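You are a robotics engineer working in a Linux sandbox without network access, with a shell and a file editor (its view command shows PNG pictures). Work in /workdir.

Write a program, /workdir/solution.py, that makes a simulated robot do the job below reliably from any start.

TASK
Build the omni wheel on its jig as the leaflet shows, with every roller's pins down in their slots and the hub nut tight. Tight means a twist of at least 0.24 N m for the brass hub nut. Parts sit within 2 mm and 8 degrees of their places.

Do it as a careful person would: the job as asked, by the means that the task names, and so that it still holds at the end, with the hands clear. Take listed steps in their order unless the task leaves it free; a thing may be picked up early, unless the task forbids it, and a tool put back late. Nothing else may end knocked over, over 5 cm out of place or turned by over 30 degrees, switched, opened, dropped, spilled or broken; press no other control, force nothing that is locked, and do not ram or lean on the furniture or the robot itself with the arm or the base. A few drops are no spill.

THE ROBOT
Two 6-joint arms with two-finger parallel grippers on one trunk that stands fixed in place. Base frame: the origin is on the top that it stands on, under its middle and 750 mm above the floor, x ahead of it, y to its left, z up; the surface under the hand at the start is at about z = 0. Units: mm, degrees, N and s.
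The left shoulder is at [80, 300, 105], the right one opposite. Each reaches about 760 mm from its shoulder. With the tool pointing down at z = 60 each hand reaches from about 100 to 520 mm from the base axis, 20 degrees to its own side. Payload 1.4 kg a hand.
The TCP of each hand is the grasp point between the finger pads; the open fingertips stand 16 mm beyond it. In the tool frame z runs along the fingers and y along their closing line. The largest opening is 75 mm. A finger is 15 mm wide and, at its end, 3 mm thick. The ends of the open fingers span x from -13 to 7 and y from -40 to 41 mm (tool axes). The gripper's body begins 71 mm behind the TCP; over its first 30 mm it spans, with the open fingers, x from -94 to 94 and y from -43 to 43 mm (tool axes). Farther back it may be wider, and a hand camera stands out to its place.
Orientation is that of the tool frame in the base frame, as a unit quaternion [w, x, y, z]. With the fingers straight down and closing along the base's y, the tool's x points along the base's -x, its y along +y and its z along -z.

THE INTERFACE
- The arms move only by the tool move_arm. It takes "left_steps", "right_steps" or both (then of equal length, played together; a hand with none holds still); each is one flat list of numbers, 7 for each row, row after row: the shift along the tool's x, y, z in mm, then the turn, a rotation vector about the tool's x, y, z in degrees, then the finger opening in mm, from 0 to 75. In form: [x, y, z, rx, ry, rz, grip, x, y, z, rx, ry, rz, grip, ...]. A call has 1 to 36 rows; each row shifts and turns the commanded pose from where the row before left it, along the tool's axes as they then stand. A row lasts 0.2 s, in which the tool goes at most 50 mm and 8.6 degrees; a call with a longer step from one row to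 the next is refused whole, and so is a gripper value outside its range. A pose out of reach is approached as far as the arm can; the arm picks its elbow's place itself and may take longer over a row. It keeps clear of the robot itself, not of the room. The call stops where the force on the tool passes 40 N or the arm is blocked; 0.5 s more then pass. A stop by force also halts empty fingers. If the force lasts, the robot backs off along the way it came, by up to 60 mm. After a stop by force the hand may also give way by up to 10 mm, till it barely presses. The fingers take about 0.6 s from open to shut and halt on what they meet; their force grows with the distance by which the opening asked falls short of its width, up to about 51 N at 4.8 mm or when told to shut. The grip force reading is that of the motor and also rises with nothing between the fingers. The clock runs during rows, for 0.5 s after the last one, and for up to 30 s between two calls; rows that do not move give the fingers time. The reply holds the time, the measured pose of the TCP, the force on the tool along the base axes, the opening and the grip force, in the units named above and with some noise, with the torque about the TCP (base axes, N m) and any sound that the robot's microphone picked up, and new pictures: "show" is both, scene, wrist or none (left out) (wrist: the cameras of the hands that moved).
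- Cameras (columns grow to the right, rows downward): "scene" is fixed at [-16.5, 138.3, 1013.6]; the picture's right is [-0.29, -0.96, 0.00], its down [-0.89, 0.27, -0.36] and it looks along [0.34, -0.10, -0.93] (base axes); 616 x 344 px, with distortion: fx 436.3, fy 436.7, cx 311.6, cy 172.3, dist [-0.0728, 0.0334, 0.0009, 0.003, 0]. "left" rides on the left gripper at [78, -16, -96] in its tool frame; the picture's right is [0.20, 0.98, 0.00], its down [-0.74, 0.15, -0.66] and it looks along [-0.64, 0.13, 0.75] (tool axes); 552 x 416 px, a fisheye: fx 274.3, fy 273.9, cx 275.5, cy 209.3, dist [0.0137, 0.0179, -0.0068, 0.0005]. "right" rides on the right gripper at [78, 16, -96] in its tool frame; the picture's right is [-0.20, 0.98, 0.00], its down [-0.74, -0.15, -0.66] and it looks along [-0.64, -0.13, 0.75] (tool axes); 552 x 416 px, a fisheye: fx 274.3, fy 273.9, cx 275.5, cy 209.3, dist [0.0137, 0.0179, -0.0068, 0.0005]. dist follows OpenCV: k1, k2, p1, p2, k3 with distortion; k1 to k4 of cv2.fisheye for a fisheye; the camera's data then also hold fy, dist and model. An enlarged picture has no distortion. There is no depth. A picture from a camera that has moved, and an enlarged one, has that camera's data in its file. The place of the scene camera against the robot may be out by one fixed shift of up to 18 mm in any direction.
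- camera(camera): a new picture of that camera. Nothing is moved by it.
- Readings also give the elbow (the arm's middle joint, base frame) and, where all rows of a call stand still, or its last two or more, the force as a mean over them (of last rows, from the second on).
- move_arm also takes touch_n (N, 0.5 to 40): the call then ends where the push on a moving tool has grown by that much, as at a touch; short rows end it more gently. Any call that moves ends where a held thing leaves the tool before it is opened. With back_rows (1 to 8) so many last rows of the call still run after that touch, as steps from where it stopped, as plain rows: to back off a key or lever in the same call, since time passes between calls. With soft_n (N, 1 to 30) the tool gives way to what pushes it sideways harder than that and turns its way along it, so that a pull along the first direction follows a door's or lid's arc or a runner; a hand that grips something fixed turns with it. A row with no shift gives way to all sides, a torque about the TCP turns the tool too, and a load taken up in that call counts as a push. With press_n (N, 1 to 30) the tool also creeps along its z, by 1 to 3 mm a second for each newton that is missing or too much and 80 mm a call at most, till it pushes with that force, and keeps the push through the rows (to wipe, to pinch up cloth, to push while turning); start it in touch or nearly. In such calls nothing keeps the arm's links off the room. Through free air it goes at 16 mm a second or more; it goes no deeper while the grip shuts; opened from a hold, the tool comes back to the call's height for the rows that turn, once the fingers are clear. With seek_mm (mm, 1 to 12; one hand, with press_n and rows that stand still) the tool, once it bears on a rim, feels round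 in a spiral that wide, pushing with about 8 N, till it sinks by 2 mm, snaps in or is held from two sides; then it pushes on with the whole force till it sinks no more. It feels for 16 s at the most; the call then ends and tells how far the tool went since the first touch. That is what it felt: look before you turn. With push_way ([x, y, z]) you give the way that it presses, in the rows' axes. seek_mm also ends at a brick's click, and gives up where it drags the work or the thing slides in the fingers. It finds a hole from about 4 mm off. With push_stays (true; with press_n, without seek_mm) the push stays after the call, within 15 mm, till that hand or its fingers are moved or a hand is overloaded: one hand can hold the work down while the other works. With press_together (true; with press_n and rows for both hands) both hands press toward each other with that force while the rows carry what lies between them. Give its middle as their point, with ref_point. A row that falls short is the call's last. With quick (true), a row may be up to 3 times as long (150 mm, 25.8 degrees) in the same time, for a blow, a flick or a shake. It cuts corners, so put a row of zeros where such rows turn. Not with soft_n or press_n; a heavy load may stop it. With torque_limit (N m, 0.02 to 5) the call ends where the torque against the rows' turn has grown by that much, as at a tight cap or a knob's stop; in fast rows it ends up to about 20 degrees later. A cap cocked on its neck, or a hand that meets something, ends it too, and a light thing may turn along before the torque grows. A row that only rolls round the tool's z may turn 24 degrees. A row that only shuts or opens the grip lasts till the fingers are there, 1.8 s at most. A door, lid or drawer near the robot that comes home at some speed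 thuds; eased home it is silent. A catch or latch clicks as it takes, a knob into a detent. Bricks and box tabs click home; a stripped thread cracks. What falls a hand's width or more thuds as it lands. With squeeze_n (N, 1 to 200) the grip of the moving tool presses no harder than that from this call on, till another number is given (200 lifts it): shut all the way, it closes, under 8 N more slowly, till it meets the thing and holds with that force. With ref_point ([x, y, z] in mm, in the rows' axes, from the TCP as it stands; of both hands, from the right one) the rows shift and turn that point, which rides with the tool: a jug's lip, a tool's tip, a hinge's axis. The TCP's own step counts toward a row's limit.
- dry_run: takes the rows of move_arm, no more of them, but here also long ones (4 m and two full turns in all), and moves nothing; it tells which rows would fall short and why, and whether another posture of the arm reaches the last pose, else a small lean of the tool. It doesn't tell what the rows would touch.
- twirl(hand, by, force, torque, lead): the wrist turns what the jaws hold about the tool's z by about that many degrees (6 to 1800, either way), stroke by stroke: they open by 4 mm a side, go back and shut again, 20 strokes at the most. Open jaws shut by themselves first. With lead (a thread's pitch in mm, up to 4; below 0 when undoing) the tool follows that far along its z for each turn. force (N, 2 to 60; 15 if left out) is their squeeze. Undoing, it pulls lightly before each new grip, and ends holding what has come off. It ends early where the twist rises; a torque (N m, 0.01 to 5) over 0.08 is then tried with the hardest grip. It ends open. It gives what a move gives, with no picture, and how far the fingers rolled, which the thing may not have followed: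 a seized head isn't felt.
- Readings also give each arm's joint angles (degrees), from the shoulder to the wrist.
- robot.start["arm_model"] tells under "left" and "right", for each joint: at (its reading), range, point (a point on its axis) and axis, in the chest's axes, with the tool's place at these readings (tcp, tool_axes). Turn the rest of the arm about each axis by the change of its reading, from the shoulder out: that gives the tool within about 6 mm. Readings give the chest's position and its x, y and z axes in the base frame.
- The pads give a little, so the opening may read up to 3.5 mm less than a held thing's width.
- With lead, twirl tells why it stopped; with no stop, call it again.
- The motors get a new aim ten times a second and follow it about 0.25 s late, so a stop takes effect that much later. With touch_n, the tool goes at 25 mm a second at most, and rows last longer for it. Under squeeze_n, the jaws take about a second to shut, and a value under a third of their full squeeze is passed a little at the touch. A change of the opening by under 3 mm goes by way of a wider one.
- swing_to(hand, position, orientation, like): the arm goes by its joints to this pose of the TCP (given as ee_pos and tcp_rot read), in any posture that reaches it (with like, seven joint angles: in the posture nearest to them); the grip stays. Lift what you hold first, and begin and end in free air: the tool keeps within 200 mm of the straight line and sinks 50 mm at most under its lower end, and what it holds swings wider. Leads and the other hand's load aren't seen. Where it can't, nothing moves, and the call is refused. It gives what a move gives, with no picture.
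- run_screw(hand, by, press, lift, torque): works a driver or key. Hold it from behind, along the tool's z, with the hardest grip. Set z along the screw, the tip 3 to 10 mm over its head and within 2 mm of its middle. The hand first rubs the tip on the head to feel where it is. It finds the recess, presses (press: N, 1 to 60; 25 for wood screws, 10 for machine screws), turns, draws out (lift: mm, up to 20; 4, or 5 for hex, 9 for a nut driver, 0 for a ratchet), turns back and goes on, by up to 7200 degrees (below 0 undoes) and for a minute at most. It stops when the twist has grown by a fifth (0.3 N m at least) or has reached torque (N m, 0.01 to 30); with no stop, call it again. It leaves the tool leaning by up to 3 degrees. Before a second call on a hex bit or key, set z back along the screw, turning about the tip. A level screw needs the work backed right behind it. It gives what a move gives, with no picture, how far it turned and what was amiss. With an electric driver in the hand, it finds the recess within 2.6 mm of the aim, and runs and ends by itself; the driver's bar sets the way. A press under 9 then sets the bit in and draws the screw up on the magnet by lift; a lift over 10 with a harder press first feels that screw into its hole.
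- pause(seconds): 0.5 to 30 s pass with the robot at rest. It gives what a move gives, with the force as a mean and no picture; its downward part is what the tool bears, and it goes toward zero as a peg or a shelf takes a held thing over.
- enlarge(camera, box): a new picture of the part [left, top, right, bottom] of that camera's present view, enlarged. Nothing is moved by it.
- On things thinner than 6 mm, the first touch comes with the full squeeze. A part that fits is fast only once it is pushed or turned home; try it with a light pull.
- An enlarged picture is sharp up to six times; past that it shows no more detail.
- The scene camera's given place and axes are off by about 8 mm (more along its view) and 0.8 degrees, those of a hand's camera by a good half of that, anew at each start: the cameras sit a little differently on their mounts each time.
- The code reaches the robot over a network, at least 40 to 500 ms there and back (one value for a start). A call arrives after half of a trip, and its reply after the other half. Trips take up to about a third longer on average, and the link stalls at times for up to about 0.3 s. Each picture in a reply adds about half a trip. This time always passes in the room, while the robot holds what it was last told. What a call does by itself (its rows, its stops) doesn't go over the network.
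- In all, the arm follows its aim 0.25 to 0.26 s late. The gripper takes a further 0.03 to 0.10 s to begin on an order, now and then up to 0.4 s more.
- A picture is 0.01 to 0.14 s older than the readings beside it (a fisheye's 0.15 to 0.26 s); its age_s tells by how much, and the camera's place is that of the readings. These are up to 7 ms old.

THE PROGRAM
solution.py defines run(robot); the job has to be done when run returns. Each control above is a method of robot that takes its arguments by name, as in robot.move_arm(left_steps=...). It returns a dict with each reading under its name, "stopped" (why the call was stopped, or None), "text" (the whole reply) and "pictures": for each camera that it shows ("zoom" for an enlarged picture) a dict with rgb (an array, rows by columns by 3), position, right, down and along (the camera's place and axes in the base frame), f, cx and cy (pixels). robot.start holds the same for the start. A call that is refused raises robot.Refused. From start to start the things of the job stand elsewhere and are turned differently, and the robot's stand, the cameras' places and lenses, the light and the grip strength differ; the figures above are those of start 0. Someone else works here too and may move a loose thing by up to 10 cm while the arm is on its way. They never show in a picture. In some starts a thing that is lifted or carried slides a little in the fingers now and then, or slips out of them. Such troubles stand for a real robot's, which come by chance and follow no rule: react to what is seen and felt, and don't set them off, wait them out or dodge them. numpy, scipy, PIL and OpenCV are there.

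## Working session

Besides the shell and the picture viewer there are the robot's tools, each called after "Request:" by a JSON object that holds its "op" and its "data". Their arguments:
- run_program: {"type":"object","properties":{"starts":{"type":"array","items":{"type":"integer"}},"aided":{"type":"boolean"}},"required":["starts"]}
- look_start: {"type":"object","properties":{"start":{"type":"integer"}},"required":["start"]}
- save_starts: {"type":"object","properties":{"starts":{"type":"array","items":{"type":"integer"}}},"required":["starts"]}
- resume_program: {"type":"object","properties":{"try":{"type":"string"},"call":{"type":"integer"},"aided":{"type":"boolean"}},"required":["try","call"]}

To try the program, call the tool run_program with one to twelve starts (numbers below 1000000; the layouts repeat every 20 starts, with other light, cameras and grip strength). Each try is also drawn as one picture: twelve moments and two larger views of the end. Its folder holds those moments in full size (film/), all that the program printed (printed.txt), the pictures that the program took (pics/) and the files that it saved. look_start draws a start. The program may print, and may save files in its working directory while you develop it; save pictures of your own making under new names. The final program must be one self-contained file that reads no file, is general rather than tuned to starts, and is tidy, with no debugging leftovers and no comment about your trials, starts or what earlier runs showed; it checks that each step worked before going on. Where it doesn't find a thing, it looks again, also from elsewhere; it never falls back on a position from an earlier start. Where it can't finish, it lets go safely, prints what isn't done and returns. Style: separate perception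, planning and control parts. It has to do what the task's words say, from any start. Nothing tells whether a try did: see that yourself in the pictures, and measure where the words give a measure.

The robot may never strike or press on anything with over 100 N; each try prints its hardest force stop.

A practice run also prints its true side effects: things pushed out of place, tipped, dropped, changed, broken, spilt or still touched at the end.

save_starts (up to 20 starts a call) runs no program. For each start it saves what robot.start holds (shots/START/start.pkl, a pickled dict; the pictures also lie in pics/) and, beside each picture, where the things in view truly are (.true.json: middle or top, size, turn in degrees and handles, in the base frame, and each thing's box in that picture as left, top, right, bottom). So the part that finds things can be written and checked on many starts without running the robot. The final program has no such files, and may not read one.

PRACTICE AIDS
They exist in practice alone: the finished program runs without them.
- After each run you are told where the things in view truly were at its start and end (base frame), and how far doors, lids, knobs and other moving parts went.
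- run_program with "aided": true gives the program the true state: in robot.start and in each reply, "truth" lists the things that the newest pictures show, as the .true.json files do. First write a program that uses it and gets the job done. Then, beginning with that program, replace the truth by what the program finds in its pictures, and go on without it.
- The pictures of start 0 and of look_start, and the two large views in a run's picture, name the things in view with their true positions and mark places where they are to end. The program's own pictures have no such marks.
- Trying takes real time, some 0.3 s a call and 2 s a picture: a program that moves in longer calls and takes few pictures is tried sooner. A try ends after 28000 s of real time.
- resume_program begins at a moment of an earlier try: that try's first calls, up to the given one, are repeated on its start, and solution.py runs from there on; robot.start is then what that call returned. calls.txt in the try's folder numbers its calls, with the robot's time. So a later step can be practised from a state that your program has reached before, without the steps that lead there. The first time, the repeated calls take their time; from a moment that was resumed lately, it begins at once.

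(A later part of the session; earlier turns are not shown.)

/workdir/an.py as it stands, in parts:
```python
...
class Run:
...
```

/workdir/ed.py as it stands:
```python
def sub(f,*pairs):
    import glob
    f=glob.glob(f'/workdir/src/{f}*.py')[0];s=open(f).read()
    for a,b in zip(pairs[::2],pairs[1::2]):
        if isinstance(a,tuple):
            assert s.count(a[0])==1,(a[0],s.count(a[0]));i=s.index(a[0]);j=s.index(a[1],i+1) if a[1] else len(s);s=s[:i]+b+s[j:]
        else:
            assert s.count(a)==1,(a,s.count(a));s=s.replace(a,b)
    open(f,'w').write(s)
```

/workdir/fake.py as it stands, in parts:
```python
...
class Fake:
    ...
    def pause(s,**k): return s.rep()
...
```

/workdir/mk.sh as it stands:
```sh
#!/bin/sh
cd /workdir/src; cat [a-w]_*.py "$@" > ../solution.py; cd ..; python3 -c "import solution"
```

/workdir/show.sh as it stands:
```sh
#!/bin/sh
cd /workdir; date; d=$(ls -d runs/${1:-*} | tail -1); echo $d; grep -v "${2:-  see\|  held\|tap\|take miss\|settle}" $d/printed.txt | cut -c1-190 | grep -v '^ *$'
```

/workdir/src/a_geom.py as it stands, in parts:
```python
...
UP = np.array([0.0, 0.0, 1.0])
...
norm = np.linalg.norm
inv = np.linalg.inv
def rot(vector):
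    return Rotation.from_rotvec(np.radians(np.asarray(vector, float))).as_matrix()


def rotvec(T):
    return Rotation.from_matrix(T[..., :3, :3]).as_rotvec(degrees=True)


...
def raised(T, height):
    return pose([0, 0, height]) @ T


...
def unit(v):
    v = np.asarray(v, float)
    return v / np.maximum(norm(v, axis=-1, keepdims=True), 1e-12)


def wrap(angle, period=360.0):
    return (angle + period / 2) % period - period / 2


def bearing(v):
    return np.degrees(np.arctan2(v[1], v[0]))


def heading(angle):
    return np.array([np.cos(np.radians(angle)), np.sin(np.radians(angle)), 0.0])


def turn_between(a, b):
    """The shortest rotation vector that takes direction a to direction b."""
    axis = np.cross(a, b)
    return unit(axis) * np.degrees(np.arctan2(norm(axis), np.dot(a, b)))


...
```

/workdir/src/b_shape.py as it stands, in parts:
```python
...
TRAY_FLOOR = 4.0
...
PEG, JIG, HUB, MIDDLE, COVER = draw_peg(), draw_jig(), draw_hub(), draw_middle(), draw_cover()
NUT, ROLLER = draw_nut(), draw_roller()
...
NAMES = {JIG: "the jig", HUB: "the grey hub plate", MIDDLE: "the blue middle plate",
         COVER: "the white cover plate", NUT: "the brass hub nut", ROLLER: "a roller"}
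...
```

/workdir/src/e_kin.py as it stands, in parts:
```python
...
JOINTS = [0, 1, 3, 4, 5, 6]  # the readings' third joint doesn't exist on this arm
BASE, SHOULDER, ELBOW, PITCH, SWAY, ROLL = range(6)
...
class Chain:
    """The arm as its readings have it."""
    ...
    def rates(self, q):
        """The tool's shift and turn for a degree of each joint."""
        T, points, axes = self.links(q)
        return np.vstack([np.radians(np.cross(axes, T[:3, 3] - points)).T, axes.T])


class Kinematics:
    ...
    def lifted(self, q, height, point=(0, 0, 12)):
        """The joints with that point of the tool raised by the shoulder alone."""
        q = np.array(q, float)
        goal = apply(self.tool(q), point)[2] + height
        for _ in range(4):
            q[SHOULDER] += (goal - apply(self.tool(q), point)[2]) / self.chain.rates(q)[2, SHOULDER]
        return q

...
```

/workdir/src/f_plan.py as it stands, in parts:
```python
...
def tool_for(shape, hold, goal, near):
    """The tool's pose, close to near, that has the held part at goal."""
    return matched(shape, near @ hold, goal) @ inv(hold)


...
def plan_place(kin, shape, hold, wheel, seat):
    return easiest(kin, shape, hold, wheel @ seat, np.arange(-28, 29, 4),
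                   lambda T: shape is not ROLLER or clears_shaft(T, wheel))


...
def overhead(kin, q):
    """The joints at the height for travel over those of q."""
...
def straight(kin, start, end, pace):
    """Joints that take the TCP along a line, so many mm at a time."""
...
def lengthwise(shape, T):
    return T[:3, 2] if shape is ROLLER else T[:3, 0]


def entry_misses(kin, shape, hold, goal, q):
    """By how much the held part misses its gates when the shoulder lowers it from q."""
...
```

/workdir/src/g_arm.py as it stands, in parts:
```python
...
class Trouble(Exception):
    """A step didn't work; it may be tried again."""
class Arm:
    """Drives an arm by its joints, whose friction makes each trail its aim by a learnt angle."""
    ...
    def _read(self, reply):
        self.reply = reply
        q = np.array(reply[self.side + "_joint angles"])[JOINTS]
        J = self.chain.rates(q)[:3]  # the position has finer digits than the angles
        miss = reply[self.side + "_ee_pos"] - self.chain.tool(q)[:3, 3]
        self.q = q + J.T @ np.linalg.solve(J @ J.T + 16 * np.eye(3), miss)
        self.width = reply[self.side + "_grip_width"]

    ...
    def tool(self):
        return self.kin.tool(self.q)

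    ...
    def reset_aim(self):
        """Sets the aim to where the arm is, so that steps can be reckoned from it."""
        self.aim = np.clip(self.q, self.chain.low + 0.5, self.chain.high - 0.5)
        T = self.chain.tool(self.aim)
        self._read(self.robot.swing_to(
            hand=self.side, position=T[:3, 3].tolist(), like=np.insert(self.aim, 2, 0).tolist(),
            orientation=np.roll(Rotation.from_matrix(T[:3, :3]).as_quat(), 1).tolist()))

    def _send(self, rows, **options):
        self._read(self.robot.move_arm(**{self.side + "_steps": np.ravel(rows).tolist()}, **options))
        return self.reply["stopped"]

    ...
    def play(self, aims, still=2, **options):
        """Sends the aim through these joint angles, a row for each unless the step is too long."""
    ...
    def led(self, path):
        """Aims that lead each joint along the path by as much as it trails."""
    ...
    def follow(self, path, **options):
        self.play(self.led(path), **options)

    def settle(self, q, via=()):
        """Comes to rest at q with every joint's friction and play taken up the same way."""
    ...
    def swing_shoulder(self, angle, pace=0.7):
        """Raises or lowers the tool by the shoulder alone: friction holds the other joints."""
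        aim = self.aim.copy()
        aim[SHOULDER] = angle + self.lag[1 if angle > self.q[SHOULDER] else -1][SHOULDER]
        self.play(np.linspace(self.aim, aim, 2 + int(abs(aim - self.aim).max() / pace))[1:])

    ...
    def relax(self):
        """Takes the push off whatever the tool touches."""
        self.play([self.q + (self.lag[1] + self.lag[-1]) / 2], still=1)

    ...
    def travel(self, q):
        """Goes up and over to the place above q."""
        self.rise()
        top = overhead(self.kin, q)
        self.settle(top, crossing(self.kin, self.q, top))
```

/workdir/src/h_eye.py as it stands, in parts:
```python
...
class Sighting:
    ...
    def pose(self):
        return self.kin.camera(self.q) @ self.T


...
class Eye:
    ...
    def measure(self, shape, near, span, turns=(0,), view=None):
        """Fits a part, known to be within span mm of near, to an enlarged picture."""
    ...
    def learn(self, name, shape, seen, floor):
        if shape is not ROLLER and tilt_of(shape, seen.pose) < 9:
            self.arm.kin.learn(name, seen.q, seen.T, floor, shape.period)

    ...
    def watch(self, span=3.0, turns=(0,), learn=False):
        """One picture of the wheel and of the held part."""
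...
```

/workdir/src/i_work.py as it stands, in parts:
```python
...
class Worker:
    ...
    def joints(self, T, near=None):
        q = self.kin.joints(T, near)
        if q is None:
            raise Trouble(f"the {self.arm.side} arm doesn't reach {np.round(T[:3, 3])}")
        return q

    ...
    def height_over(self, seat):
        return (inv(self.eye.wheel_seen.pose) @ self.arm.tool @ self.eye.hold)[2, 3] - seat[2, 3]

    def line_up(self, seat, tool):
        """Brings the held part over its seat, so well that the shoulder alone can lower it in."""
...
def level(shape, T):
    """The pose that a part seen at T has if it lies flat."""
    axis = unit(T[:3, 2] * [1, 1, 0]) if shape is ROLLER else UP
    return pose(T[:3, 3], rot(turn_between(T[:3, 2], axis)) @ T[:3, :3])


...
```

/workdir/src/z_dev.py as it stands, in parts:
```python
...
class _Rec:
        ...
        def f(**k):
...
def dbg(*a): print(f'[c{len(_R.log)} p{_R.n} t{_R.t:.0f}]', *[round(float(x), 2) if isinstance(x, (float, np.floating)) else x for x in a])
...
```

```bash
cd /workdir && cat > t1.py <<'E'
from an import *
r=Run('014*');ch=Chain(r.start['arm_model']['right'],np.array(r.start['chest position']))
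np.set_printoptions(precision=2,suppress=True,linewidth=170)
T=None
for i,(n,k,c) in enumerate(r.log):
    if n=='swing_to':
        T=pose(k['position'],Rotation.from_quat(np.roll(k['orientation'],-1)).as_matrix())
    elif n=='move_arm':
        for row in np.reshape(k['right_steps'],(-1,7)): T=T@pose(row[:3],rot(row[3:6]))
    else: continue
    q=np.array(c['right_joint angles'])[JOINTS];a=q.copy()
    for _ in range(6):
        X=ch.tool(a);a=a+np.linalg.solve(ch.rates(a),np.r_[T[:3,3]-X[:3,3],rotvec(T[:3,:3]@X[:3,:3].T)])
    if 4<i<24 or 31<i<41 or i>67: print(i,n[:4],round(c['t'],1),a-q,c['right_wrist_force'])
E
python3 t1.py
```

```text
5 move 13.3 [ 0.47  0.48  1.52 -1.31  0.89  0.77] [1.4, 1.1, 1.6]
6 move 15.7 [ 0.33  0.88  1.27 -1.15  0.79  0.83] [0.3, 0.6, 2.5]
7 move 18.1 [ 0.4   0.78  1.06 -1.13  0.98  0.7 ] [0.0, -1.2, 1.4]
8 move 20.5 [ 0.23  2.06 -1.09  0.03  0.63  0.73] [1.3, -0.3, 2.0]
9 move 22.8 [ 0.43  1.71  0.1  -0.81  0.77  1.02] [-0.2, -0.7, 1.6]
10 move 25.2 [ 0.36  1.45 -0.6   0.05  0.91  0.76] [-3.6, -6.4, -2.0]
11 move 27.6 [ 0.24  1.58  0.01 -0.4   0.61  0.74] [0.6, 0.5, 2.0]
12 move 30.1 [ 0.53  0.4   0.61 -0.61  0.74  0.94] [-3.5, -6.6, -2.6]
13 move 32.5 [ 0.37  1.28  0.55 -0.63  0.97  0.88] [0.5, 0.3, 2.3]
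14 move 36.7 [ 0.39  1.91 -0.21 -0.3   0.72  0.69] [-1.0, -0.7, 1.7]
15 move 40.8 [ 0.43  1.06  0.13 -0.7   0.63  0.83] [-2.7, -5.5, -0.7]
16 move 45.0 [ 0.44  2.01 -0.47 -0.14  0.89  0.74] [2.2, 0.1, 3.1]
17 move 49.2 [ 0.39  0.91  0.48 -0.88  0.72  0.88] [-2.2, -5.0, -0.9]
18 move 53.4 [ 0.35  1.8   0.18 -0.28  0.63  0.66] [0.6, -0.1, 2.9]
19 move 57.6 [ 0.38  0.38  0.83 -1.11  0.67  0.68] [-2.7, -4.5, -0.4]
20 move 61.7 [ 0.39  1.27  0.15 -0.43  0.64  0.68] [-2.0, -4.2, -1.6]
21 move 65.9 [ 0.36  1.05  0.95 -0.8   0.87  0.76] [0.5, 0.7, 2.2]
22 move 70.1 [ 0.18  0.95  1.22 -1.16  0.54  0.48] [-0.4, -1.2, 2.0]
23 move 73.9 [ 0.23  0.71  1.39 -1.3   0.65  0.63] [0.9, 0.4, 1.9]
32 move 108.2 [ 0.36  1.16  0.95 -0.91  0.71  0.66] [-0.1, -2.2, 0.9]
33 move 112.1 [ 0.35  1.19 -0.08 -0.11  0.65  0.75] [-3.7, -6.6, -2.5]
34 move 116.1 [ 0.43  1.37  0.43 -0.8   0.84  0.74] [-1.7, -3.2, -0.3]
35 move 120.1 [ 0.39  0.67  0.84 -0.71  0.94  0.69] [1.8, 2.4, 2.9]
36 move 124.0 [ 0.33  0.55  1.05 -1.    0.73  0.83] [-2.5, -5.6, -1.7]
37 move 128.0 [ 0.22  1.1   0.69 -0.78  0.78  0.62] [-1.9, -4.0, 0.4]
38 move 132.0 [ 0.36  0.33  0.97 -0.91  0.95  0.85] [-4.0, -7.4, -3.4]
39 move 136.0 [ 0.32  0.75  0.9  -0.75  0.88  0.72] [2.2, 1.2, 2.1]
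40 move 139.9 [ 0.22  0.9   0.14 -0.24  0.63  0.72] [-2.9, -6.3, -2.5]
68 move 272.2 [-0.11 -0.8   1.41 -0.8  -0.02 -0.2 ] [3.4, 5.9, 2.4]
69 move 280.2 [-0.2  -1.56 -0.07  0.03 -0.21 -0.37] [-1.5, -1.4, -2.3]
70 move 281.8 [-0.04 -1.18 -0.5   0.08  0.03 -0.13] [5.7, 6.9, 1.4]
71 move 289.9 [-0.23 -1.17  0.79 -0.11 -0.25 -0.51] [-1.1, -1.9, -1.0]
72 move 291.5 [-0.07 -0.79  1.06 -0.27 -0.01 -0.27] [-4.5, -5.4, -3.2]
73 move 299.5 [-0.07 -1.43 -0.2  -0.17 -0.14 -0.35] [0.4, 0.0, -1.6]
74 move 301.1 [ 0.09 -1.05  0.47 -0.42  0.1  -0.21] [2.9, 5.9, 2.9]
75 move 309.0 [-0.05 -1.25  0.07 -0.01 -0.2  -0.34] [-2.5, -4.0, -3.5]
76 move 310.6 [ 0.01 -0.97  0.74 -0.37 -0.06 -0.1 ] [-1.8, -3.8, -2.7]
77 move 312.4 [-0.22 -1.59  0.36  0.13 -0.72 -0.72] [2.6, 3.9, 0.6]
78 swin 313.4 [ 0.38  1.51  0.56 -1.17  1.08  1.08] [0.1, 0.4, 1.8]
79 move 315.2 [-0.27 -1.35 -0.54  0.49 -1.13 -0.76] [-0.7, -0.9, -3.1]
80 swin 316.2 [ 0.53  1.45  0.66 -1.11  1.17  1.04] [0.4, -0.2, 1.6]
81 move 317.9 [-0.17 -2.12  0.31  0.11 -0.88 -0.56] [0.8, 2.1, -1.6]
82 swin 318.9 [ 0.33  1.58  0.61 -1.09  1.02  1.14] [0.9, 0.4, 1.5]
83 move 320.7 [-0.07 -1.15 -1.66  1.01 -0.77 -0.58] [-0.7, 1.1, -2.1]
84 swin 321.7 [ 0.43  1.35  0.84 -1.09  1.13  1.02] [0.9, 0.5, 2.1]
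85 move 323.5 [-0.16 -0.85 -1.25  1.4  -0.91 -0.66] [4.2, 5.9, 2.1]
86 swin 324.5 [ 0.34  1.05  1.25 -1.3   1.09  1.04] [0.5, -0.1, 1.2]
87 move 326.3 [-0.27 -1.24 -1.36  0.81 -1.13 -0.86] [-1.1, 0.3, -2.4]
88 swin 327.3 [ 0.33  1.66  0.24 -0.89  0.97  0.94] [-1.2, -3.9, -0.7]
89 move 329.1 [-0.25 -2.04  0.5   0.14 -0.97 -0.66] [1.1, 2.2, -0.2]
90 swin 330.1 [ 0.45  1.76  0.2  -1.16  1.03  1.14] [-0.5, -0.6, 1.3]
91 move 331.8 [-0.3  -1.55 -0.4   0.85 -0.86 -0.6 ] [5.3, 8.3, 3.8]
92 swin 332.9 [ 0.4   1.85  0.2  -0.95  1.04  1.  ] [0.8, -0.4, 0.9]
93 move 334.6 [-0.11 -1.89 -0.29  0.47 -0.92 -0.5 ] [-0.6, 0.4, -1.8]
94 swin 335.7 [ 0.29  1.31  1.31 -1.43  0.98  1.1 ] [-0.4, -0.2, 1.4]
```

```bash
cd /workdir && cat > src/x7.py <<'E'
def run(robot):
    a=Arm(robot,'right');ch=a.chain
    def tau():
        J=ch.rates(a.q);w=np.r_[np.array(a.reply['right_wrist_force'])*57.3/1000,a.reply['right_moment']];return J.T@w
    def rep(nm,f,n=10):
        Q=[];T=[]
        for i in range(n): f(i);Q.append(a.q);T.append(tau())
        print(nm,'dq',np.std(Q,0),'tau',np.mean(T,0),np.std(T,0),np.array(T)[:,2])
    for q0 in ([57,50,40,78,90,59.],[57,32,68,65,90,59.]):
        q0=np.array(q0);a.travel(q0);a.settle(q0);print('edge',tau(),a.aim-a.q)
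        rep('pause',lambda i:a._read(robot.pause(seconds=.5)),6)
        rep('still',lambda i:a.play([],still=2))
        a.relax()
        rep('pause',lambda i:a._read(robot.pause(seconds=.5)),6)
        rep('still',lambda i:a.play([],still=2))
        rep('tiny',lambda i:a.play([a.aim+[0,0,0,0,.02*(-1)**i,0]],still=2))
        rep('small',lambda i:a.play([a.aim+[0,0,0,0,.4,0],a.aim],still=2))
        rep('roll',lambda i:a.play([a.aim+[0,0,0,0,0,5],a.aim],still=2))
        rep('sway',lambda i:a.play([a.aim+[0,0,0,0,3,0],a.aim],still=2))
        b=a.aim.copy()
        for d in (-.3,.3): rep(f'off{d}',lambda i:a.play([b+d],still=2),6)
E
./mk.sh x7.py z_dev.py
```

```text
(no output)
```

Request:
{"op": "run_program", "data": {"starts": [0], "aided": true}}

```text
start 0: the program ran to its end; ended at 254 s after 179 calls; force stops 0; side effects: none; picture: runs/015_start0/film.png
truly, at the start (base frame, mm): steel wheel jig middle [292.0, 58.0, 13.0], turned -4.0 degrees; grey hub plate middle [244.0, 321.0, 34.0], turned -94.0 degrees; blue middle plate middle [306.0, 449.0, 15.0], turned -80.0 degrees; white cover plate middle [386.0, 315.0, 11.0], turned -104.0 degrees; red roller middle [253.0, -103.0, 14.0], turned -177.0 degrees; red roller middle [257.0, -184.0, 14.0], turned -177.0 degrees; red roller middle [261.0, -266.0, 14.0], turned -177.0 degrees; red roller middle [315.0, -100.0, 14.0], turned -177.0 degrees; red roller middle [319.0, -182.0, 14.0], turned -177.0 degrees; red roller middle [323.0, -263.0, 14.0], turned -177.0 degrees; red roller middle [377.0, -97.0, 14.0], turned -177.0 degrees; red roller middle [381.0, -179.0, 14.0], turned -177.0 degrees; red roller middle [385.0, -261.0, 14.0], turned -177.0 degrees; red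 roller middle [439.0, -94.0, 14.0], turned -177.0 degrees; red roller middle [443.0, -176.0, 14.0], turned -177.0 degrees; red roller middle [447.0, -258.0, 14.0], turned -177.0 degrees
truly, at the end (base frame, mm): steel wheel jig middle [292.0, 58.0, 13.0], turned -4.0 degrees; grey hub plate middle [244.0, 321.0, 34.0], turned -94.0 degrees; blue middle plate middle [306.0, 449.0, 15.0], turned -80.0 degrees; white cover plate middle [386.0, 315.0, 11.0], turned -104.0 degrees; red roller middle [253.0, -103.0, 14.0], turned -177.0 degrees; red roller middle [257.0, -184.0, 14.0], turned -177.0 degrees; red roller middle [261.0, -266.0, 14.0], turned -177.0 degrees; red roller middle [315.0, -100.0, 14.0], turned -177.0 degrees; red roller middle [319.0, -182.0, 14.0], turned -177.0 degrees; red roller middle [323.0, -263.0, 14.0], turned -177.0 degrees; red roller middle [377.0, -97.0, 14.0], turned -177.0 degrees; red roller middle [381.0, -179.0, 14.0], turned -177.0 degrees; red roller middle [385.0, -261.0, 14.0], turned -177.0 degrees; red roller middle [439.0, -94.0, 14.0], turned -177.0 degrees; red roller middle [443.0, -176.0, 14.0], turned -177.0 degrees; red roller middle [447.0, -258.0, 14.0], turned -177.0 degrees
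```

```bash
cd /workdir && ./show.sh
```

```text
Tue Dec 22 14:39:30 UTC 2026
runs/015_start0
edge [-0.23 -0.61 -0.42 -0.11 -0.01 -0.  ] [ 0.39  0.77  1.35 -1.11  0.84  1.08]
pause dq [0.01 0.03 0.07 0.05 0.   0.  ] tau [-0.27 -0.96 -0.68 -0.22 -0.04 -0.01] [0.19 0.21 0.25 0.23 0.05 0.03] [-0.52 -0.33 -0.84 -0.81 -1.07 -0.53]
still dq [0.02 0.02 0.06 0.01 0.01 0.05] tau [-0.24 -0.74 -0.6  -0.26 -0.02 -0.  ] [0.32 0.31 0.2  0.09 0.12 0.02] [-0.99 -0.65 -0.74 -0.39 -0.6  -0.74 -0.48 -0.62 -0.51 -0.24]
pause dq [0. 0. 0. 0. 0. 0.] tau [ 0.05  0.04  0.21  0.25 -0.01 -0.06] [0.23 0.21 0.16 0.17 0.08 0.04] [ 0.34  0.17  0.05  0.3  -0.04  0.43]
still dq [0. 0. 0. 0. 0. 0.] tau [ 0.14  0.01  0.14  0.18 -0.05 -0.02] [0.21 0.23 0.16 0.12 0.07 0.02] [ 0.26  0.14  0.19  0.41  0.15 -0.02 -0.03 -0.04  0.37 -0.01]
tiny dq [0.01 0.02 0.04 0.01 0.01 0.  ] tau [ 0.15  0.12  0.24  0.23 -0.04 -0.03] [0.13 0.37 0.33 0.22 0.04 0.04] [ 0.23  0.4   0.32  0.79  0.54  0.54  0.02 -0.05 -0.14 -0.28]
small dq [0.04 0.01 0.12 0.01 0.04 0.  ] tau [ 0.08  0.17  0.13  0.06 -0.03 -0.02] [0.28 0.95 1.31 1.09 0.1  0.19] [-0.86  1.52  1.54  1.58  0.64  1.47 -0.1  -1.22 -1.7  -1.54]
roll dq [0.04 0.01 0.24 0.05 0.04 0.09] tau [-0.08 -0.1  -0.22 -0.22 -0.02  0.1 ] [0.27 0.84 1.13 0.95 0.11 0.16] [-1.67  0.27 -1.5   0.73  0.42  0.82 -0.96 -1.67 -0.37  1.74]
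sway dq [0.02 0.02 0.33 0.07 0.12 0.04] tau [-0.07 -0.21 -0.54 -0.59  0.05  0.12] [0.29 0.81 1.18 1.03 0.08 0.17] [ 1.85  1.09 -1.38  0.06 -0.98 -1.66 -0.2  -1.89 -1.6  -0.74]
off-0.3 dq [0.01 0.01 0.05 0.01 0.   0.  ] tau [ 0.15  1.3   1.62  1.27  0.11 -0.16] [0.26 0.2  0.14 0.11 0.07 0.03] [1.89 1.54 1.57 1.43 1.6  1.68]
off0.3 dq [0.01 0.01 0.01 0.03 0.   0.  ] tau [-0.05 -0.06 -0.12 -0.14  0.03  0.02] [0.21 0.22 0.13 0.11 0.09 0.02] [-0.04  0.13 -0.25 -0.26 -0.15 -0.17]
edge [-0.53 -0.78 -0.63 -0.14  0.06 -0.04] [ 0.37  1.07  1.03 -1.21  0.61  0.88]
pause dq [0.03 0.02 0.04 0.03 0.01 0.  ] tau [-0.15 -0.67 -0.48 -0.06 -0.05 -0.04] [0.15 0.25 0.22 0.16 0.06 0.01] [-0.5  -0.82 -0.34 -0.25 -0.73 -0.25]
still dq [0.05 0.02 0.04 0.02 0.04 0.  ] tau [-0.13 -0.53 -0.33  0.01 -0.03 -0.05] [0.23 0.2  0.19 0.09 0.08 0.03] [-0.51 -0.44 -0.67 -0.55 -0.14 -0.35 -0.15 -0.19 -0.1  -0.22]
pause dq [0.   0.01 0.04 0.03 0.   0.  ] tau [ 0.2   0.14  0.3   0.23 -0.07 -0.02] [0.25 0.16 0.15 0.14 0.09 0.03] [0.31 0.18 0.55 0.42 0.09 0.23]
still dq [0.   0.   0.01 0.   0.   0.  ] tau [ 0.04  0.28  0.37  0.21  0.   -0.04] [0.17 0.2  0.23 0.15 0.06 0.03] [0.95 0.3  0.49 0.39 0.52 0.3  0.23 0.2  0.22 0.13]
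tiny dq [0.01 0.01 0.03 0.01 0.   0.  ] tau [ 0.    0.19  0.39  0.29  0.   -0.05] [0.17 0.2  0.11 0.05 0.07 0.03] [0.36 0.57 0.32 0.39 0.28 0.16 0.4  0.49 0.44 0.49]
small dq [0.03 0.02 0.04 0.01 0.01 0.03] tau [-0.03 -0.05 -0.12 -0.1   0.01  0.02] [0.17 0.2  0.29 0.23 0.07 0.04] [-0.23 -0.13  0.26  0.13  0.14  0.16 -0.17 -0.55 -0.66 -0.19]
roll dq [0.03 0.01 0.05 0.04 0.01 0.11] tau [-0.07 -0.19 -0.42 -0.32 -0.02  0.11] [0.31 0.23 0.45 0.36 0.11 0.07] [-1.   -0.59 -1.09 -0.45 -0.9  -0.2  -0.09 -0.2  -0.11  0.4 ]
sway dq [0.06 0.01 0.01 0.02 0.11 0.03] tau [-0.03 -0.29 -0.47 -0.31  0.03  0.08] [0.42 0.26 0.45 0.34 0.15 0.07] [-1.22 -0.48  0.6  -0.6  -0.91 -0.29 -0.47 -0.59 -0.48 -0.31]
off-0.3 dq [0.01 0.01 0.04 0.01 0.   0.  ] tau [ 0.07  0.61  0.97  0.65  0.09 -0.07] [0.16 0.28 0.24 0.11 0.08 0.02] [1.12 1.21 1.26 0.72 0.82 0.67]
off0.3 dq [0.01 0.02 0.07 0.01 0.02 0.  ] tau [-0.3  -0.84 -1.41 -0.97  0.06  0.16] [0.17 0.15 0.15 0.11 0.07 0.04] [-1.69 -1.49 -1.37 -1.26 -1.27 -1.39]
```

```bash
cd /workdir && cat > src/x7.py <<'E'
def run(robot):
    a=Arm(robot,'right');ch=a.chain
    def tau(): return np.array(a.reply['right_wrist_force'])@heading(57)
    def rep(nm,f,n=8):
        Q=[];T=[];a.relax();a._read(robot.pause(seconds=2));T.append(tau())
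        for i in range(n): f(i);Q.append(a.q);T.append(tau())
        print(nm,'dq',np.std(Q,0)[1:4],np.round(T,1))
    q0=np.array([57,43,52,72,90,59.]);a.travel(q0);a.settle(q0)
    def rows(v,n):
        v=np.array(v,float);a._send([[*v,75]]*n+[[*-v,75]]*n+[[0,0,0,0,0,0,75]]*6)
    rep('still',lambda i:rows([0]*6,1))
    for d in (.02,.1,.2,.45,1.2):
        for n in (1,6) if d<.3 else (1,): rep(f'z{d}x{n}',lambda i:rows([0,0,-d,0,0,0],n))
    for d in (.02,.1,.4,2):
        for n in (1,6) if d<.3 else (1,): rep(f'r{d}x{n}',lambda i:rows([0,0,0,0,0,d],n))
    rep('grip',lambda i:a._send([[0,0,0,0,0,0,75-10*(i%2)]]*7))
    def sw(i):
        a.q=b;a.reset_aim();a._read(robot.pause(seconds=1.5))
    a.relax();b=a.aim.copy();rep('swing',sw)
E
./mk.sh x7.py z_dev.py
```

```text
(no output)
```

Request:
{"op": "run_program", "data": {"starts": [0], "aided": true}}

```text
start 0: the program ran to its end; ended at 489 s after 185 calls; force stops 0; side effects: none; picture: runs/016_start0/film.png
truly, at the start (base frame, mm): steel wheel jig middle [292.0, 58.0, 13.0], turned -4.0 degrees; grey hub plate middle [244.0, 321.0, 34.0], turned -94.0 degrees; blue middle plate middle [306.0, 449.0, 15.0], turned -80.0 degrees; white cover plate middle [386.0, 315.0, 11.0], turned -104.0 degrees; red roller middle [253.0, -103.0, 14.0], turned -177.0 degrees; red roller middle [257.0, -184.0, 14.0], turned -177.0 degrees; red roller middle [261.0, -266.0, 14.0], turned -177.0 degrees; red roller middle [315.0, -100.0, 14.0], turned -177.0 degrees; red roller middle [319.0, -182.0, 14.0], turned -177.0 degrees; red roller middle [323.0, -263.0, 14.0], turned -177.0 degrees; red roller middle [377.0, -97.0, 14.0], turned -177.0 degrees; red roller middle [381.0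, -179.0, 14.0], turned -177.0 degrees; red roller middle [385.0, -261.0, 14.0], turned -177.0 degrees; red roller middle [439.0, -94.0, 14.0], turned -177.0 degrees; red roller middle [443.0, -176.0, 14.0], turned -177.0 degrees; red roller middle [447.0, -258.0, 14.0], turned -177.0 degrees
truly, at the end (base frame, mm): steel wheel jig middle [292.0, 58.0, 13.0], turned -4.0 degrees; grey hub plate middle [244.0, 321.0, 34.0], turned -94.0 degrees; blue middle plate middle [306.0, 449.0, 15.0], turned -80.0 degrees; white cover plate middle [386.0, 315.0, 11.0], turned -104.0 degrees; red roller middle [253.0, -103.0, 14.0], turned -177.0 degrees; red roller middle [257.0, -184.0, 14.0], turned -177.0 degrees; red roller middle [315.0, -100.0, 14.0], turned -177.0 degrees; red roller middle [319.0, -182.0, 14.0], turned -177.0 degrees; red roller middle [323.0, -263.0, 14.0], turned -177.0 degrees; red roller middle [377.0, -97.0, 14.0], turned -177.0 degrees; red roller middle [381.0, -179.0, 14.0], turned -177.0 degrees; red roller middle [385.0, -261.0, 14.0], turned -177.0 degrees; red roller middle [439.0, -94.0, 14.0], turned -177.0 degrees; red roller middle [443.0, -176.0, 14.0], turned -177.0 degrees; red roller middle [447.0, -258.0, 14.0], turned -177.0 degrees; brass hub nut middle [398.0, 189.0, 7.0], turned 138.0 degrees
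```

```bash
cd /workdir && ./show.sh
```

```text
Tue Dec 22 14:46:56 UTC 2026
runs/016_start0
still dq [0.01 0.04 0.02] [-3.1 -3.6 -2.2 -1.6 -2.2 -1.3 -1.7 -0.8 -2.6]
z0.02x1 dq [0.01 0.05 0.01] [-4.8 -4.4 -4.3 -1.4 -1.  -2.4 -0.7 -0.7 -1.6]
z0.02x6 dq [0.01 0.04 0.01] [ 1.2  1.4  1.3  0.2  0.3  1.  -1.3  1.2  0.7]
z0.1x1 dq [0.01 0.05 0.01] [-5.4 -4.9 -2.9 -0.1 -0.3 -3.2 -3.2 -2.4  1.3]
z0.1x6 dq [0.01 0.06 0.01] [-2.8 -5.7 -2.1 -2.1 -1.   1.7 -1.7 -2.3  0.9]
z0.2x1 dq [0.01 0.06 0.03] [-2.2 -4.2 -2.8 -3.3 -1.7 -3.3 -1.2 -0.2 -0.1]
z0.2x6 dq [0.01 0.03 0.  ] [-1.7 -3.9 -1.  -2.2  0.5  2.6  0.  -0.6 -3.8]
z0.45x1 dq [0.01 0.03 0.01] [-2.   0.9  1.6  1.6  1.6 -0.9 -0.3  1.5  0.9]
z1.2x1 dq [0.02 0.05 0.01] [5.2 5.9 5.4 3.4 2.1 2.4 2.8 4.  3.1]
r0.02x1 dq [0.02 0.07 0.01] [-3.  -4.7 -1.5 -1.5 -1.2 -1.5 -3.1 -3.7 -1. ]
r0.02x6 dq [0.02 0.07 0.03] [-3.4 -3.8 -4.  -2.6 -3.4 -1.9 -2.   1.3 -1.9]
r0.1x1 dq [0.01 0.06 0.01] [-2.3 -5.  -5.7 -4.   0.5  0.6 -0.4  0.   0.3]
r0.1x6 dq [0.01 0.03 0.01] [-2.  -2.5 -1.2 -2.7 -0.2 -0.8 -1.6  0.6  2. ]
r0.4x1 dq [0.01 0.04 0.01] [-2.1 -3.6  2.  -2.4 -2.9 -2.4 -2.4 -2.1 -1.8]
r2x1 dq [0.01 0.09 0.02] [-1.7  5.4 -4.9 -5.8 -0.6  3.5 -0.9 -0.6  1.2]
grip dq [0.02 0.01 0.01] [ 5.7  5.7 -0.3  0.2 -0.8 -0.2  1.8  1.2  1.8]
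swing dq [0.03 0.09 0.04] [4.9 5.  4.7 4.3 3.4 4.2 3.6 2.8 3.8]
```

```bash
cd /workdir && cat > t1.py <<'E'
from an import *
r=Run('013*')
np.set_printoptions(precision=3,suppress=True,linewidth=170)
ch={s:Chain(r.start['arm_model'][s],np.array(r.start['chest position'])) for s in('left','right')}
last=None;M={};n=0
for i,(nm,k,c) in enumerate(r.log):
    if c['pictures']:
        p=list(c['pictures'].values())[0];s=k['camera']
        if n==20: print({a:b for a,b in p.items()}, [x for x in c if x!='truth'])
        C=pose(p['position'],Rotation.from_matrix(np.array([p['right'],p['down'],p['along']]).T).as_matrix())
        q=np.array(last[s+'_joint angles'])[JOINTS];T=ch[s].tool(q)
        M.setdefault(s,inv(T)@C);X=C@inv(M[s]);n+=1
        if n>24 and n<42: print(i,s,np.linalg.solve(ch[s].rates(q),np.r_[(X-T)[:3,3],rotvec(X@inv(T))]),X[:3,3]-last[s+'_ee_pos'])
    else: last=c
E
python3 t1.py
```

```text
(no output)
```

```bash
cd /workdir && for d in runs/00[7-9]* runs/01*; do echo $d $(ls $d/pics/*.png | wc -l); done; sed -i "s/013\*/011*/" t1.py; python3 t1.py
```

```text
runs/007_start1 16
runs/007_start14 16
runs/007_start15 16
runs/007_start17 16
runs/007_start2 16
runs/007_start5 16
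runs/007_start7 16
runs/007_start8 16
runs/008_start0 46
runs/009_start0 11
runs/010_start0 30
runs/011_start0 53
runs/012_start0 4
runs/013_start0 4
runs/014_start0 4
runs/015_start0 4
runs/016_start0 4
{'position': array([174.7, 275.5, 136.2]), 'right': array([-0.603,  0.797, -0.023]), 'down': array([0.565, 0.448, 0.694]), 'along': array([ 0.563,  0.405, -0.72 ]), 'f': 559.4, 'cx': 248.5, 'cy': 403.0, 'age_s': 0.231} ['stopped', 'text', '2.04 times; it has an f, cx and cy of its own', 'pictures']
58 left [-0.092  0.169 -0.152 -0.005 -0.079  0.083] [ 0.683 -0.606 -0.215]
61 left [ 0.007  0.146 -0.176 -0.012 -0.034  0.061] [ 0.504 -0.812 -0.005]
67 left [-0.013  0.181 -0.141 -0.041  0.017  0.114] [ 0.582 -0.673 -0.26 ]
68 left [-0.011  0.19  -0.146 -0.029  0.017  0.11 ] [ 0.562 -0.659 -0.284]
71 right [-0.125  0.467 -0.805  0.324 -0.161  0.01 ] [1.071 1.078 0.145]
73 right [-0.021 -0.103  0.225 -0.228  0.063  0.126] [ 0.472 -0.241 -0.196]
75 right [-0.07   0.387 -0.764  0.288 -0.193 -0.064] [1.117 0.911 0.473]
77 right [-0.019  0.804 -1.506  0.72  -0.199  0.066] [0.358 1.355 0.395]
79 right [-0.077  0.133 -0.171  0.005 -0.047  0.003] [0.849 0.265 0.129]
80 right [-0.058  0.171 -0.155  0.005 -0.037  0.01 ] [ 0.774  0.328 -0.146]
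82 right [-0.001  0.334 -0.534  0.235 -0.16   0.032] [1.095 1.139 0.337]
84 right [-0.04   0.346 -0.498  0.178 -0.209  0.088] [0.949 1.431 0.306]
86 right [ 0.015  0.58  -0.514  0.29  -0.096  0.177] [ 0.245  0.983 -0.926]
92 right [-0.02  -0.078  0.142 -0.219  0.13   0.122] [0.355 0.031 0.068]
94 right [-0.019 -0.055  0.065 -0.041  0.105  0.061] [0.926 0.145 0.328]
100 right [-0.029 -0.02  -0.075 -0.025  0.045  0.061] [0.871 0.21  0.171]
104 right [-0.058  0.011 -0.077 -0.055  0.035  0.055] [ 0.779 -0.02   0.399]
```

```bash
cd /workdir && cat > t2.py <<'E'
from ed import sub
sub('g_',
'''    JOG_GAIN, JOG_LEAST = 0.45, np.array([0.03, 0.04, 0.2])
''','''    EASE = (0.7, 1.1, 1.1, 0.8, 0.55, 0.36, 0.22, 0.12, 0.05, 0)
''',
'''        self.breakaway = {1: np.array([1.2, 1.25, 0.9]), -1: np.array([1.2, 1.25, 0.9])}
''','''        self.stops_here = 0
''',
('    def settle(self','    def swing_shoulder'),'''    def settle(self, q, via=()):
        """Comes to rest at q with every joint's friction and play taken up the same way."""
        ways = np.sign(self.RUN_UP)
        aim = q + np.where(ways > 0, self.lag[1], self.lag[-1])
        self.play(self.led(via) + [aim - self.RUN_UP * k for k in self.EASE])
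        dbg('    settle', self.side, len(via), self.q - q, self.aim - self.q, (self.tool - self.kin.tool(q))[:3, 3])
        self.stops_here += 1
        change = self.aim - self.q - (aim - q)
        change /= max(1, abs(change).max() / 1.5) * min(self.stops_here + 1, 4)
        for way in (1, -1):  # a load shifts both lags of a lifting joint; elsewhere it's friction
            self.lag[way] += change * np.where(ways == way, 1, [-1, 0.8, 0.8, 0.8, -0.5, -1])

''',
('    def jog_wrist','    def rise'),'''    def slack_aim(self):
        return self.q + (self.lag[1] + self.lag[-1]) / 2

    def relax(self, first=BASE):
        """Takes the push of that joint and the later ones off whatever the tool touches."""
        self.play([np.r_[self.aim[:first], self.slack_aim()[first:]]], still=1)

    def nudge(self, turns):
        """Turns the wrist slowly, as far as a light push takes it, while the arm keeps its aim."""
        friction = (self.lag[1] - self.lag[-1])[PITCH:] / 2
        start = self.slack_aim()[PITCH:] + friction * np.clip(turns / 0.2, -1, 1)
        self.play([np.r_[self.aim[:PITCH], wrist] for wrist in np.linspace(start, start + turns, 6)])
        self.relax(PITCH)

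    def line_to(self, q, good=lambda: True, pace=18):
        """Goes straight to a precise stop, and takes a new run-up while that isn't good."""
        start = q - self.RUN_UP / 2
        far = norm((self.kin.tool(start) - self.tool)[:3, 3]) > 30
        self.settle(q, straight(self.kin, self.q, start, pace) if far else [])
        for _ in range(6):
            if not good():
                self.settle(q)

''',
'''        top = overhead(self.kin, q)
''','''        top, self.stops_here = overhead(self.kin, q), 0
''')
sub('f_',
('class Entry','def lengthwise'),'''class Entry:
    """How a part goes in: heights over its seat, and how well it has to be lined up."""

    def __init__(self, hover, gates, caught, tolerance):
        self.hover = hover  # clear of everything
        self.gates = gates  # where the fit begins along and across the part
        self.caught = caught  # below this the fit holds it
        self.tolerance = np.array(tolerance)  # along, across and turned


ENTRIES = {HUB: Entry(16, (9, 9), 6, (0.8, 0.8, 1.2)),
           MIDDLE: Entry(50, (33.5, 33.5), 30.5, (0.8, 0.8, 0.7)),
           COVER: Entry(29, (12, 12), 9, (0.8, 0.8, 0.7)),
           NUT: Entry(15, (9, 9), 8.5, (0.5, 0.5, 180)),
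           ROLLER: Entry(17, (10, 4), 1.5, (0.5, 0.9, 1.0))}


''',
('def wrist_turns',None),'''def wrist_turns(kin, shape, hold, goal, q, beyond):
    """The turns of the wrist that slide a part which is hung up toward its fit, and beyond."""
    T = kin.tool(q) @ hold
    along = heading(bearing(lengthwise(shape, goal)))
    shift = (goal - T)[:3, 3] * [1, 1, 0]
    way = unit(shift)
    if shape is ROLLER:  # its barrel lies on a spoke, or else its pins do
        way = along if T[2, 3] - goal[2, 3] > 6.5 else np.cross(UP, along)
        way = way * np.sign(way @ shift)
    turn = wrap(bearing(along) - bearing(lengthwise(shape, T)), 60) * (shape is not NUT)
    rates = kin.chain.rates(q)[[0, 1, 5], PITCH:]
    return np.linalg.solve(rates, np.r_[(shift + beyond * way)[:2], turn])

''')
sub('i_',
('        for span, height in ((14, 22)','        eye.hold = inv(arm.tool)'),'''
        def around_it():
            return (abs((inv(tool) @ arm.tool)[:3, 3]) < [1.8, 1.8, 1.3]).all()

        for span, height, good in ((14, 22, lambda: True), (7, 0, around_it)):
            seen = eye.measure(shape, seen.pose, span, (-4, 0, 4))
            if seen is None:
                raise Trouble(f"{NAMES[shape]} isn't where it was")
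            eye.learn(NAMES[shape], shape, seen, (0, TRAY_FLOOR))
            tool = tool_for(shape, hold, level(shape, seen.pose), tool)
            arm.line_to(self.joints(raised(tool, height), arm.q), good)
''',
('    def line_up','def level(shape'),'''    def line_up(self, seat, tool):
        """Brings the held part over its seat, so well that the shoulder alone can lower it in."""
        arm, eye, kin, shape = self.arm, self.eye, self.kin, self.eye.held
        entry = ENTRIES[shape]

        def lined_up(slack=1.0):
            here, there = arm.tool @ eye.hold, kin.tool(hover) @ eye.hold
            misses = entry_misses(kin, shape, eye.hold, goal, arm.q)
            return (-3 < here[2, 3] - there[2, 3] < 4 and (abs(misses) < slack * entry.tolerance).all()
                    and norm(turn_between(here[:3, 2], there[:3, 2])) < 1.2 * slack)

        for attempt in range(6):
            goal = eye.wheel_seen.pose @ seat
            tool = tool_for(shape, eye.hold, goal, tool)
            gate = self.joints(raised(tool, entry.gates[0]), arm.q)
            hover = kin.lifted(gate, entry.hover - entry.gates[0], eye.hold[:3, 3])
            if attempt: dbg('line up', entry_misses(kin, shape, eye.hold, goal, arm.q), self.height_over(seat), 'elbow', arm.q[ELBOW])
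            if lined_up(1 + 0.3 * attempt):
                return tool
            arm.line_to(hover, lined_up if attempt else lambda: True)
            eye.watch(6 if attempt == 0 else 3, learn=attempt == 0)
        raise Trouble(f"{NAMES[shape]} doesn't line up")

    def lower(self, seat, tool):
        """Lowers the held part into its fit; where it hangs up, slides it there under a light push."""
        arm, eye, shape = self.arm, self.eye, self.eye.held
        caught = ENTRIES[shape].caught
        for beyond in (2, 4, 7, 10, 13, None):
            drop = max(caught - 5 - self.height_over(seat), -6 if beyond != 2 else -40)
            arm.swing_shoulder(self.kin.lifted(arm.q, drop, eye.hold[:3, 3])[SHOULDER], 0.5)
            eye.watch()
            dbg('LOWERED', NAMES[shape], self.height_over(seat), (inv(eye.wheel_seen.pose @ seat) @ arm.tool @ eye.hold)[:3, 2:].T.ravel() * [57, 57, 0, 1, 1, 1], arm.reply[arm.side + '_wrist_force'])
            if self.height_over(seat) < caught:
                break
            if beyond is None:
                raise Trouble(f"{NAMES[shape]} doesn't go in")
            goal = eye.wheel_seen.pose @ seat
            arm.nudge(wrist_turns(self.kin, shape, eye.hold, goal, arm.q, beyond))
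        if shape not in (ROLLER, NUT):
            tool = tool_for(shape, eye.hold, eye.wheel_seen.pose @ seat, tool)
            arm.follow(straight(self.kin, arm.q, self.joints(raised(tool, -4), arm.q), 3.5))
            dbg('down?', self.height_over(seat), arm.reply[arm.side + '_wrist_force'])

    def put_in(self, seat):
        arm, eye, shape = self.arm, self.eye, self.eye.held
        tool = plan_place(self.kin, shape, eye.hold, eye.wheel_seen.pose, seat)[1]
        if tool is None:
            raise Trouble(f"the {arm.side} arm doesn't reach the seat of {NAMES[shape]}")
        arm.travel(self.joints(tool))
        eye.watch(10, (-3, 0, 3), learn=True)
        self.lower(seat, self.line_up(seat, tool))


''')
E
python3 t2.py && ./mk.sh x5.py z_dev.py
```

```text
(no output)
```

Request:
{"op": "run_program", "data": {"starts": [0], "aided": true}}

```text
start 0: the program ran to its end; ended at 474 s after 179 calls; force stops 0; side effects: omni roller5 is still touched; picture: runs/017_start0/film.png
truly, at the start (base frame, mm): steel wheel jig middle [292.0, 58.0, 13.0], turned -4.0 degrees; grey hub plate middle [244.0, 321.0, 34.0], turned -94.0 degrees; blue middle plate middle [306.0, 449.0, 15.0], turned -80.0 degrees; white cover plate middle [386.0, 315.0, 11.0], turned -104.0 degrees; red roller middle [253.0, -103.0, 14.0], turned -177.0 degrees; red roller middle [257.0, -184.0, 14.0], turned -177.0 degrees; red roller middle [261.0, -266.0, 14.0], turned -177.0 degrees; red roller middle [315.0, -100.0, 14.0], turned -177.0 degrees; red roller middle [319.0, -182.0, 14.0], turned -177.0 degrees; red roller middle [323.0, -263.0, 14.0], turned -177.0 degrees; red roller middle [377.0, -97.0, 14.0], turned -177.0 degrees; red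 roller middle [381.0, -179.0, 14.0], turned -177.0 degrees; red roller middle [385.0, -261.0, 14.0], turned -177.0 degrees; red roller middle [439.0, -94.0, 14.0], turned -177.0 degrees; red roller middle [443.0, -176.0, 14.0], turned -177.0 degrees; red roller middle [447.0, -258.0, 14.0], turned -177.0 degrees
truly, at the end (base frame, mm): steel wheel jig middle [292.0, 58.0, 13.0], turned -4.0 degrees; grey hub plate middle [292.0, 58.0, 46.0], turned 178.0 degrees; blue middle plate middle [306.0, 449.0, 15.0], turned -80.0 degrees; white cover plate middle [386.0, 315.0, 11.0], turned -104.0 degrees; red roller middle [253.0, -102.0, 14.0], turned 140.0 degrees; red roller middle [257.0, -184.0, 14.0], turned 140.0 degrees; red roller middle [261.0, -266.0, 14.0], turned 150.0 degrees; red roller middle [250.0, 84.0, 29.0], turned 108.0 degrees; red roller middle [294.0, 107.0, 29.0], turned 107.0 degrees; red roller middle [290.0, 8.0, 28.0], turned -98.0 degrees; red roller middle [377.0, -97.0, 14.0], turned 141.0 degrees; red roller middle [248.0, 34.0, 29.0], turned 108.0 degrees; red roller middle [385.0, -261.0, 14.0], turned 150.0 degrees; red roller middle [439.0, -94.0, 14.0], turned 141.0 degrees; red roller middle [443.0, -176.0, 14.0], turned 140.0 degrees; red roller middle [447.0, -258.0, 14.0], turned 150.0 degrees
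```

```bash
cd /workdir && ./show.sh
```

```text
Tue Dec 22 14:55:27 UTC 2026
runs/017_start0
[c10 p3 t16] right mount 2 0.05 [-7.49 -1.11  7.16]
[c12 p4 t18] right mount 4 0.21 [-8.39 -1.89  8.65]
[c17 p5 t37] left mount 2 0.05 [ 0.89 -7.42 -0.37]
[c19 p6 t39] left mount 4 0.16 [ 0.02 -7.46  1.04]
[c28 p11 t71] state [ 0.    0.14  1.15  2.72  0.03  0.34 -0.08  0.11  0.04 -0.21 -0.72 -0.97  1.01  0.37  0.28 -0.07 -0.16 -0.02] {1: array([0.44, 0.93, 0.66, 0.97, 0.61, 0.63]), -1: array([
[c34 p15 t86] peg 0.97 206 -3.92
[c37 p17 t95] peg 0.9 195 -3.52
[c44 p19 t116] gripped 22.2 37.7 [-1.66  0.   38.72]
[c50 p21 t132] line up [ 0.55  0.58 -0.08] 12.95 elbow 91.07
[c52 p22 t136] line up [-0.07  0.15 -0.09] 17.48 elbow 91.22
[c54 p23 t139] LOWERED the grey hub plate 1.47 [-0.36 -0.88  0.   -0.    0.57  1.47] [0.5, 1.9, 1.3]
[c55 p23 t141] down? 1.49 [4.2, -2.9, 4.1]
[c62 p25 t152] PLACED [0.05 0.12 0.58]
[c71 p29 t192] state [ 0.01  0.58  0.66  1.93 -2.43 -0.72  0.05  0.06 -0.01 -0.34 -0.95 -0.35  1.32  0.31  0.09  0.19  0.11 -0.04] {1: array([0.4 , 1.21, 0.55, 0.77, 0.84, 0.81]), -1: array(
[c81 p33 t224] gripped 18.7 15.2 [-1.37  0.   11.53]
[c87 p35 t241] line up [-0.02  1.6   0.11] 16.65 elbow 40.21
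[c94 p36 t262] line up [-0.41  0.52  0.07] 16.69 elbow 38.43
[c96 p37 t266] LOWERED a roller 0.03 [-0.08  0.21 -0.   -0.03  0.17  0.44] [0.6, 0.8, 4.4]
[c100 p38 t273] PLACED [0.34 0.15 0.26]
[c101 p39 t273] PLACED [-0.18  0.09  0.92]
[c112 p43 t307] gripped 18.6 15.2 [-1.58  0.   10.58]
[c118 p45 t322] line up [-1.52  1.43 -0.39] 17.6 elbow 51.31
[c122 p46 t333] line up [-0.23  0.71 -0.19] 14.85 elbow 52.01
[c124 p47 t336] LOWERED a roller 0.07 [ 0.46  1.08 -0.   -0.07 -0.03  0.46] [0.6, -1.4, 4.1]
[c128 p48 t342] PLACED [0.58 0.11 0.16]
[c129 p49 t342] PLACED [-0.05 -0.06  0.78]
[c140 p53 t375] gripped 18.7 14.3 [-0.61  0.   10.66]
[c146 p55 t390] line up [-0.9  -0.32 -0.12] 17.81 elbow 80.4
[c151 p56 t404] line up [-0.35 -0.84 -0.02] 18.63 elbow 79.93
[c153 p57 t408] LOWERED a roller -0.13 [ 0.27  1.02 -0.    0.13 -0.1   0.3 ] [0.6, -0.2, 4.8]
[c157 p58 t414] PLACED [0.4  0.04 0.34]
[c158 p59 t414] PLACED [-0.08 -0.16  0.73]
[c169 p63 t449] gripped 18.6 15.1 [-1.82  0.   10.33]
[c175 p65 t466] line up [-0.31 -1.22 -0.  ] 18.48 elbow 80.59
[c177 p66 t470] line up [-0.06 -0.7   0.1 ] 17.26 elbow 80.61
Traceback (most recent call last):
  File "solution.py", line 1590, in run
    try: _run(_R)
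         ~~~~^^^^
  File "solution.py", line 1557, in run
    plate(HUB,hub);rollers(0);plate(MIDDLE,L.find(MIDDLE));plate(COVER,L.find(COVER))
                   ~~~~~~~^^^
  File "solution.py", line 1551, in rollers
    R.take(ROLLER,seen,seat);R.put_in(seat);R.let_go(26)
                             ~~~~~~~~^^^^^^
  File "solution.py", line 1516, in put_in
    self.lower(seat, self.line_up(seat, tool))
    ~~~~~~~~~~^^^^^^^^^^^^^^^^^^^^^^^^^^^^^^^^
  File "solution.py", line 1496, in lower
    eye.watch()
    ~~~~~~~~~^^
  File "solution.py", line 1288, in watch
    raise Trouble("the wheel isn't where it was")
<run_path>.Trouble: the wheel isn't where it was
```

```bash
cd /workdir && ./show.sh '017*' zzz | grep "see wheel" | tail -12 | cut -c1-120; python3 an.py '017*' 66 67 58
```

```text
[c122 p46 t333]   see wheel 0.76 861 [271.19  64.79   0.23] d [-0.04 -0.04  0.17] tilt 0.19 yaw 58.02
[c124 p47 t336]   see wheel 0.68 746 [271.17  64.8    0.16] d [-0.01  0.   -0.08] tilt 0.24 yaw 59.11
[c128 p48 t342]   see wheel 0.76 906 [271.67  64.39   1.79] d [ 0.5  -0.41  1.63] tilt 0.26 yaw 59.02
[c144 p54 t385]   see wheel 0.79 1238 [271.65  65.26   0.47] d [-0.02  0.87 -1.32] tilt 0.18 yaw 59.18
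[c146 p55 t390]   see wheel 0.77 917 [271.03  65.04   0.35] d [-0.49  0.14  0.19] tilt 0.2 yaw 59.19
[c151 p56 t404]   see wheel 0.78 917 [270.8   64.98   0.1 ] d [-0.08 -0.01 -0.15] tilt 0.19 yaw 59.12
[c153 p57 t408]   see wheel 0.7 784 [270.63  64.52  -0.13] d [-0.16 -0.47 -0.23] tilt 0.2 yaw 60.07
[c157 p58 t414]   see wheel 0.82 971 [271.46  64.11   1.41] d [ 0.82 -0.41  1.54] tilt 0.11 yaw 60.0
[c173 p64 t461]   see wheel 0.81 1412 [271.08  64.56  -0.33] d [-0.38  0.46 -1.74] tilt 0.4 yaw 59.91
[c175 p65 t466]   see wheel 0.75 1075 [271.03  64.79   0.24] d [0.09 0.21 0.34] tilt 0.15 yaw 59.85
[c177 p66 t470]   see wheel 0.77 1082 [271.04  64.46   0.34] d [ 0.05 -0.16  0.13] tilt 0.14 yaw 59.79
[c179 p67 t473]   see wheel 0.62 897 [270.89  64.22   0.05] d [-0.15 -0.24 -0.29] tilt 0.41 yaw 58.89
```

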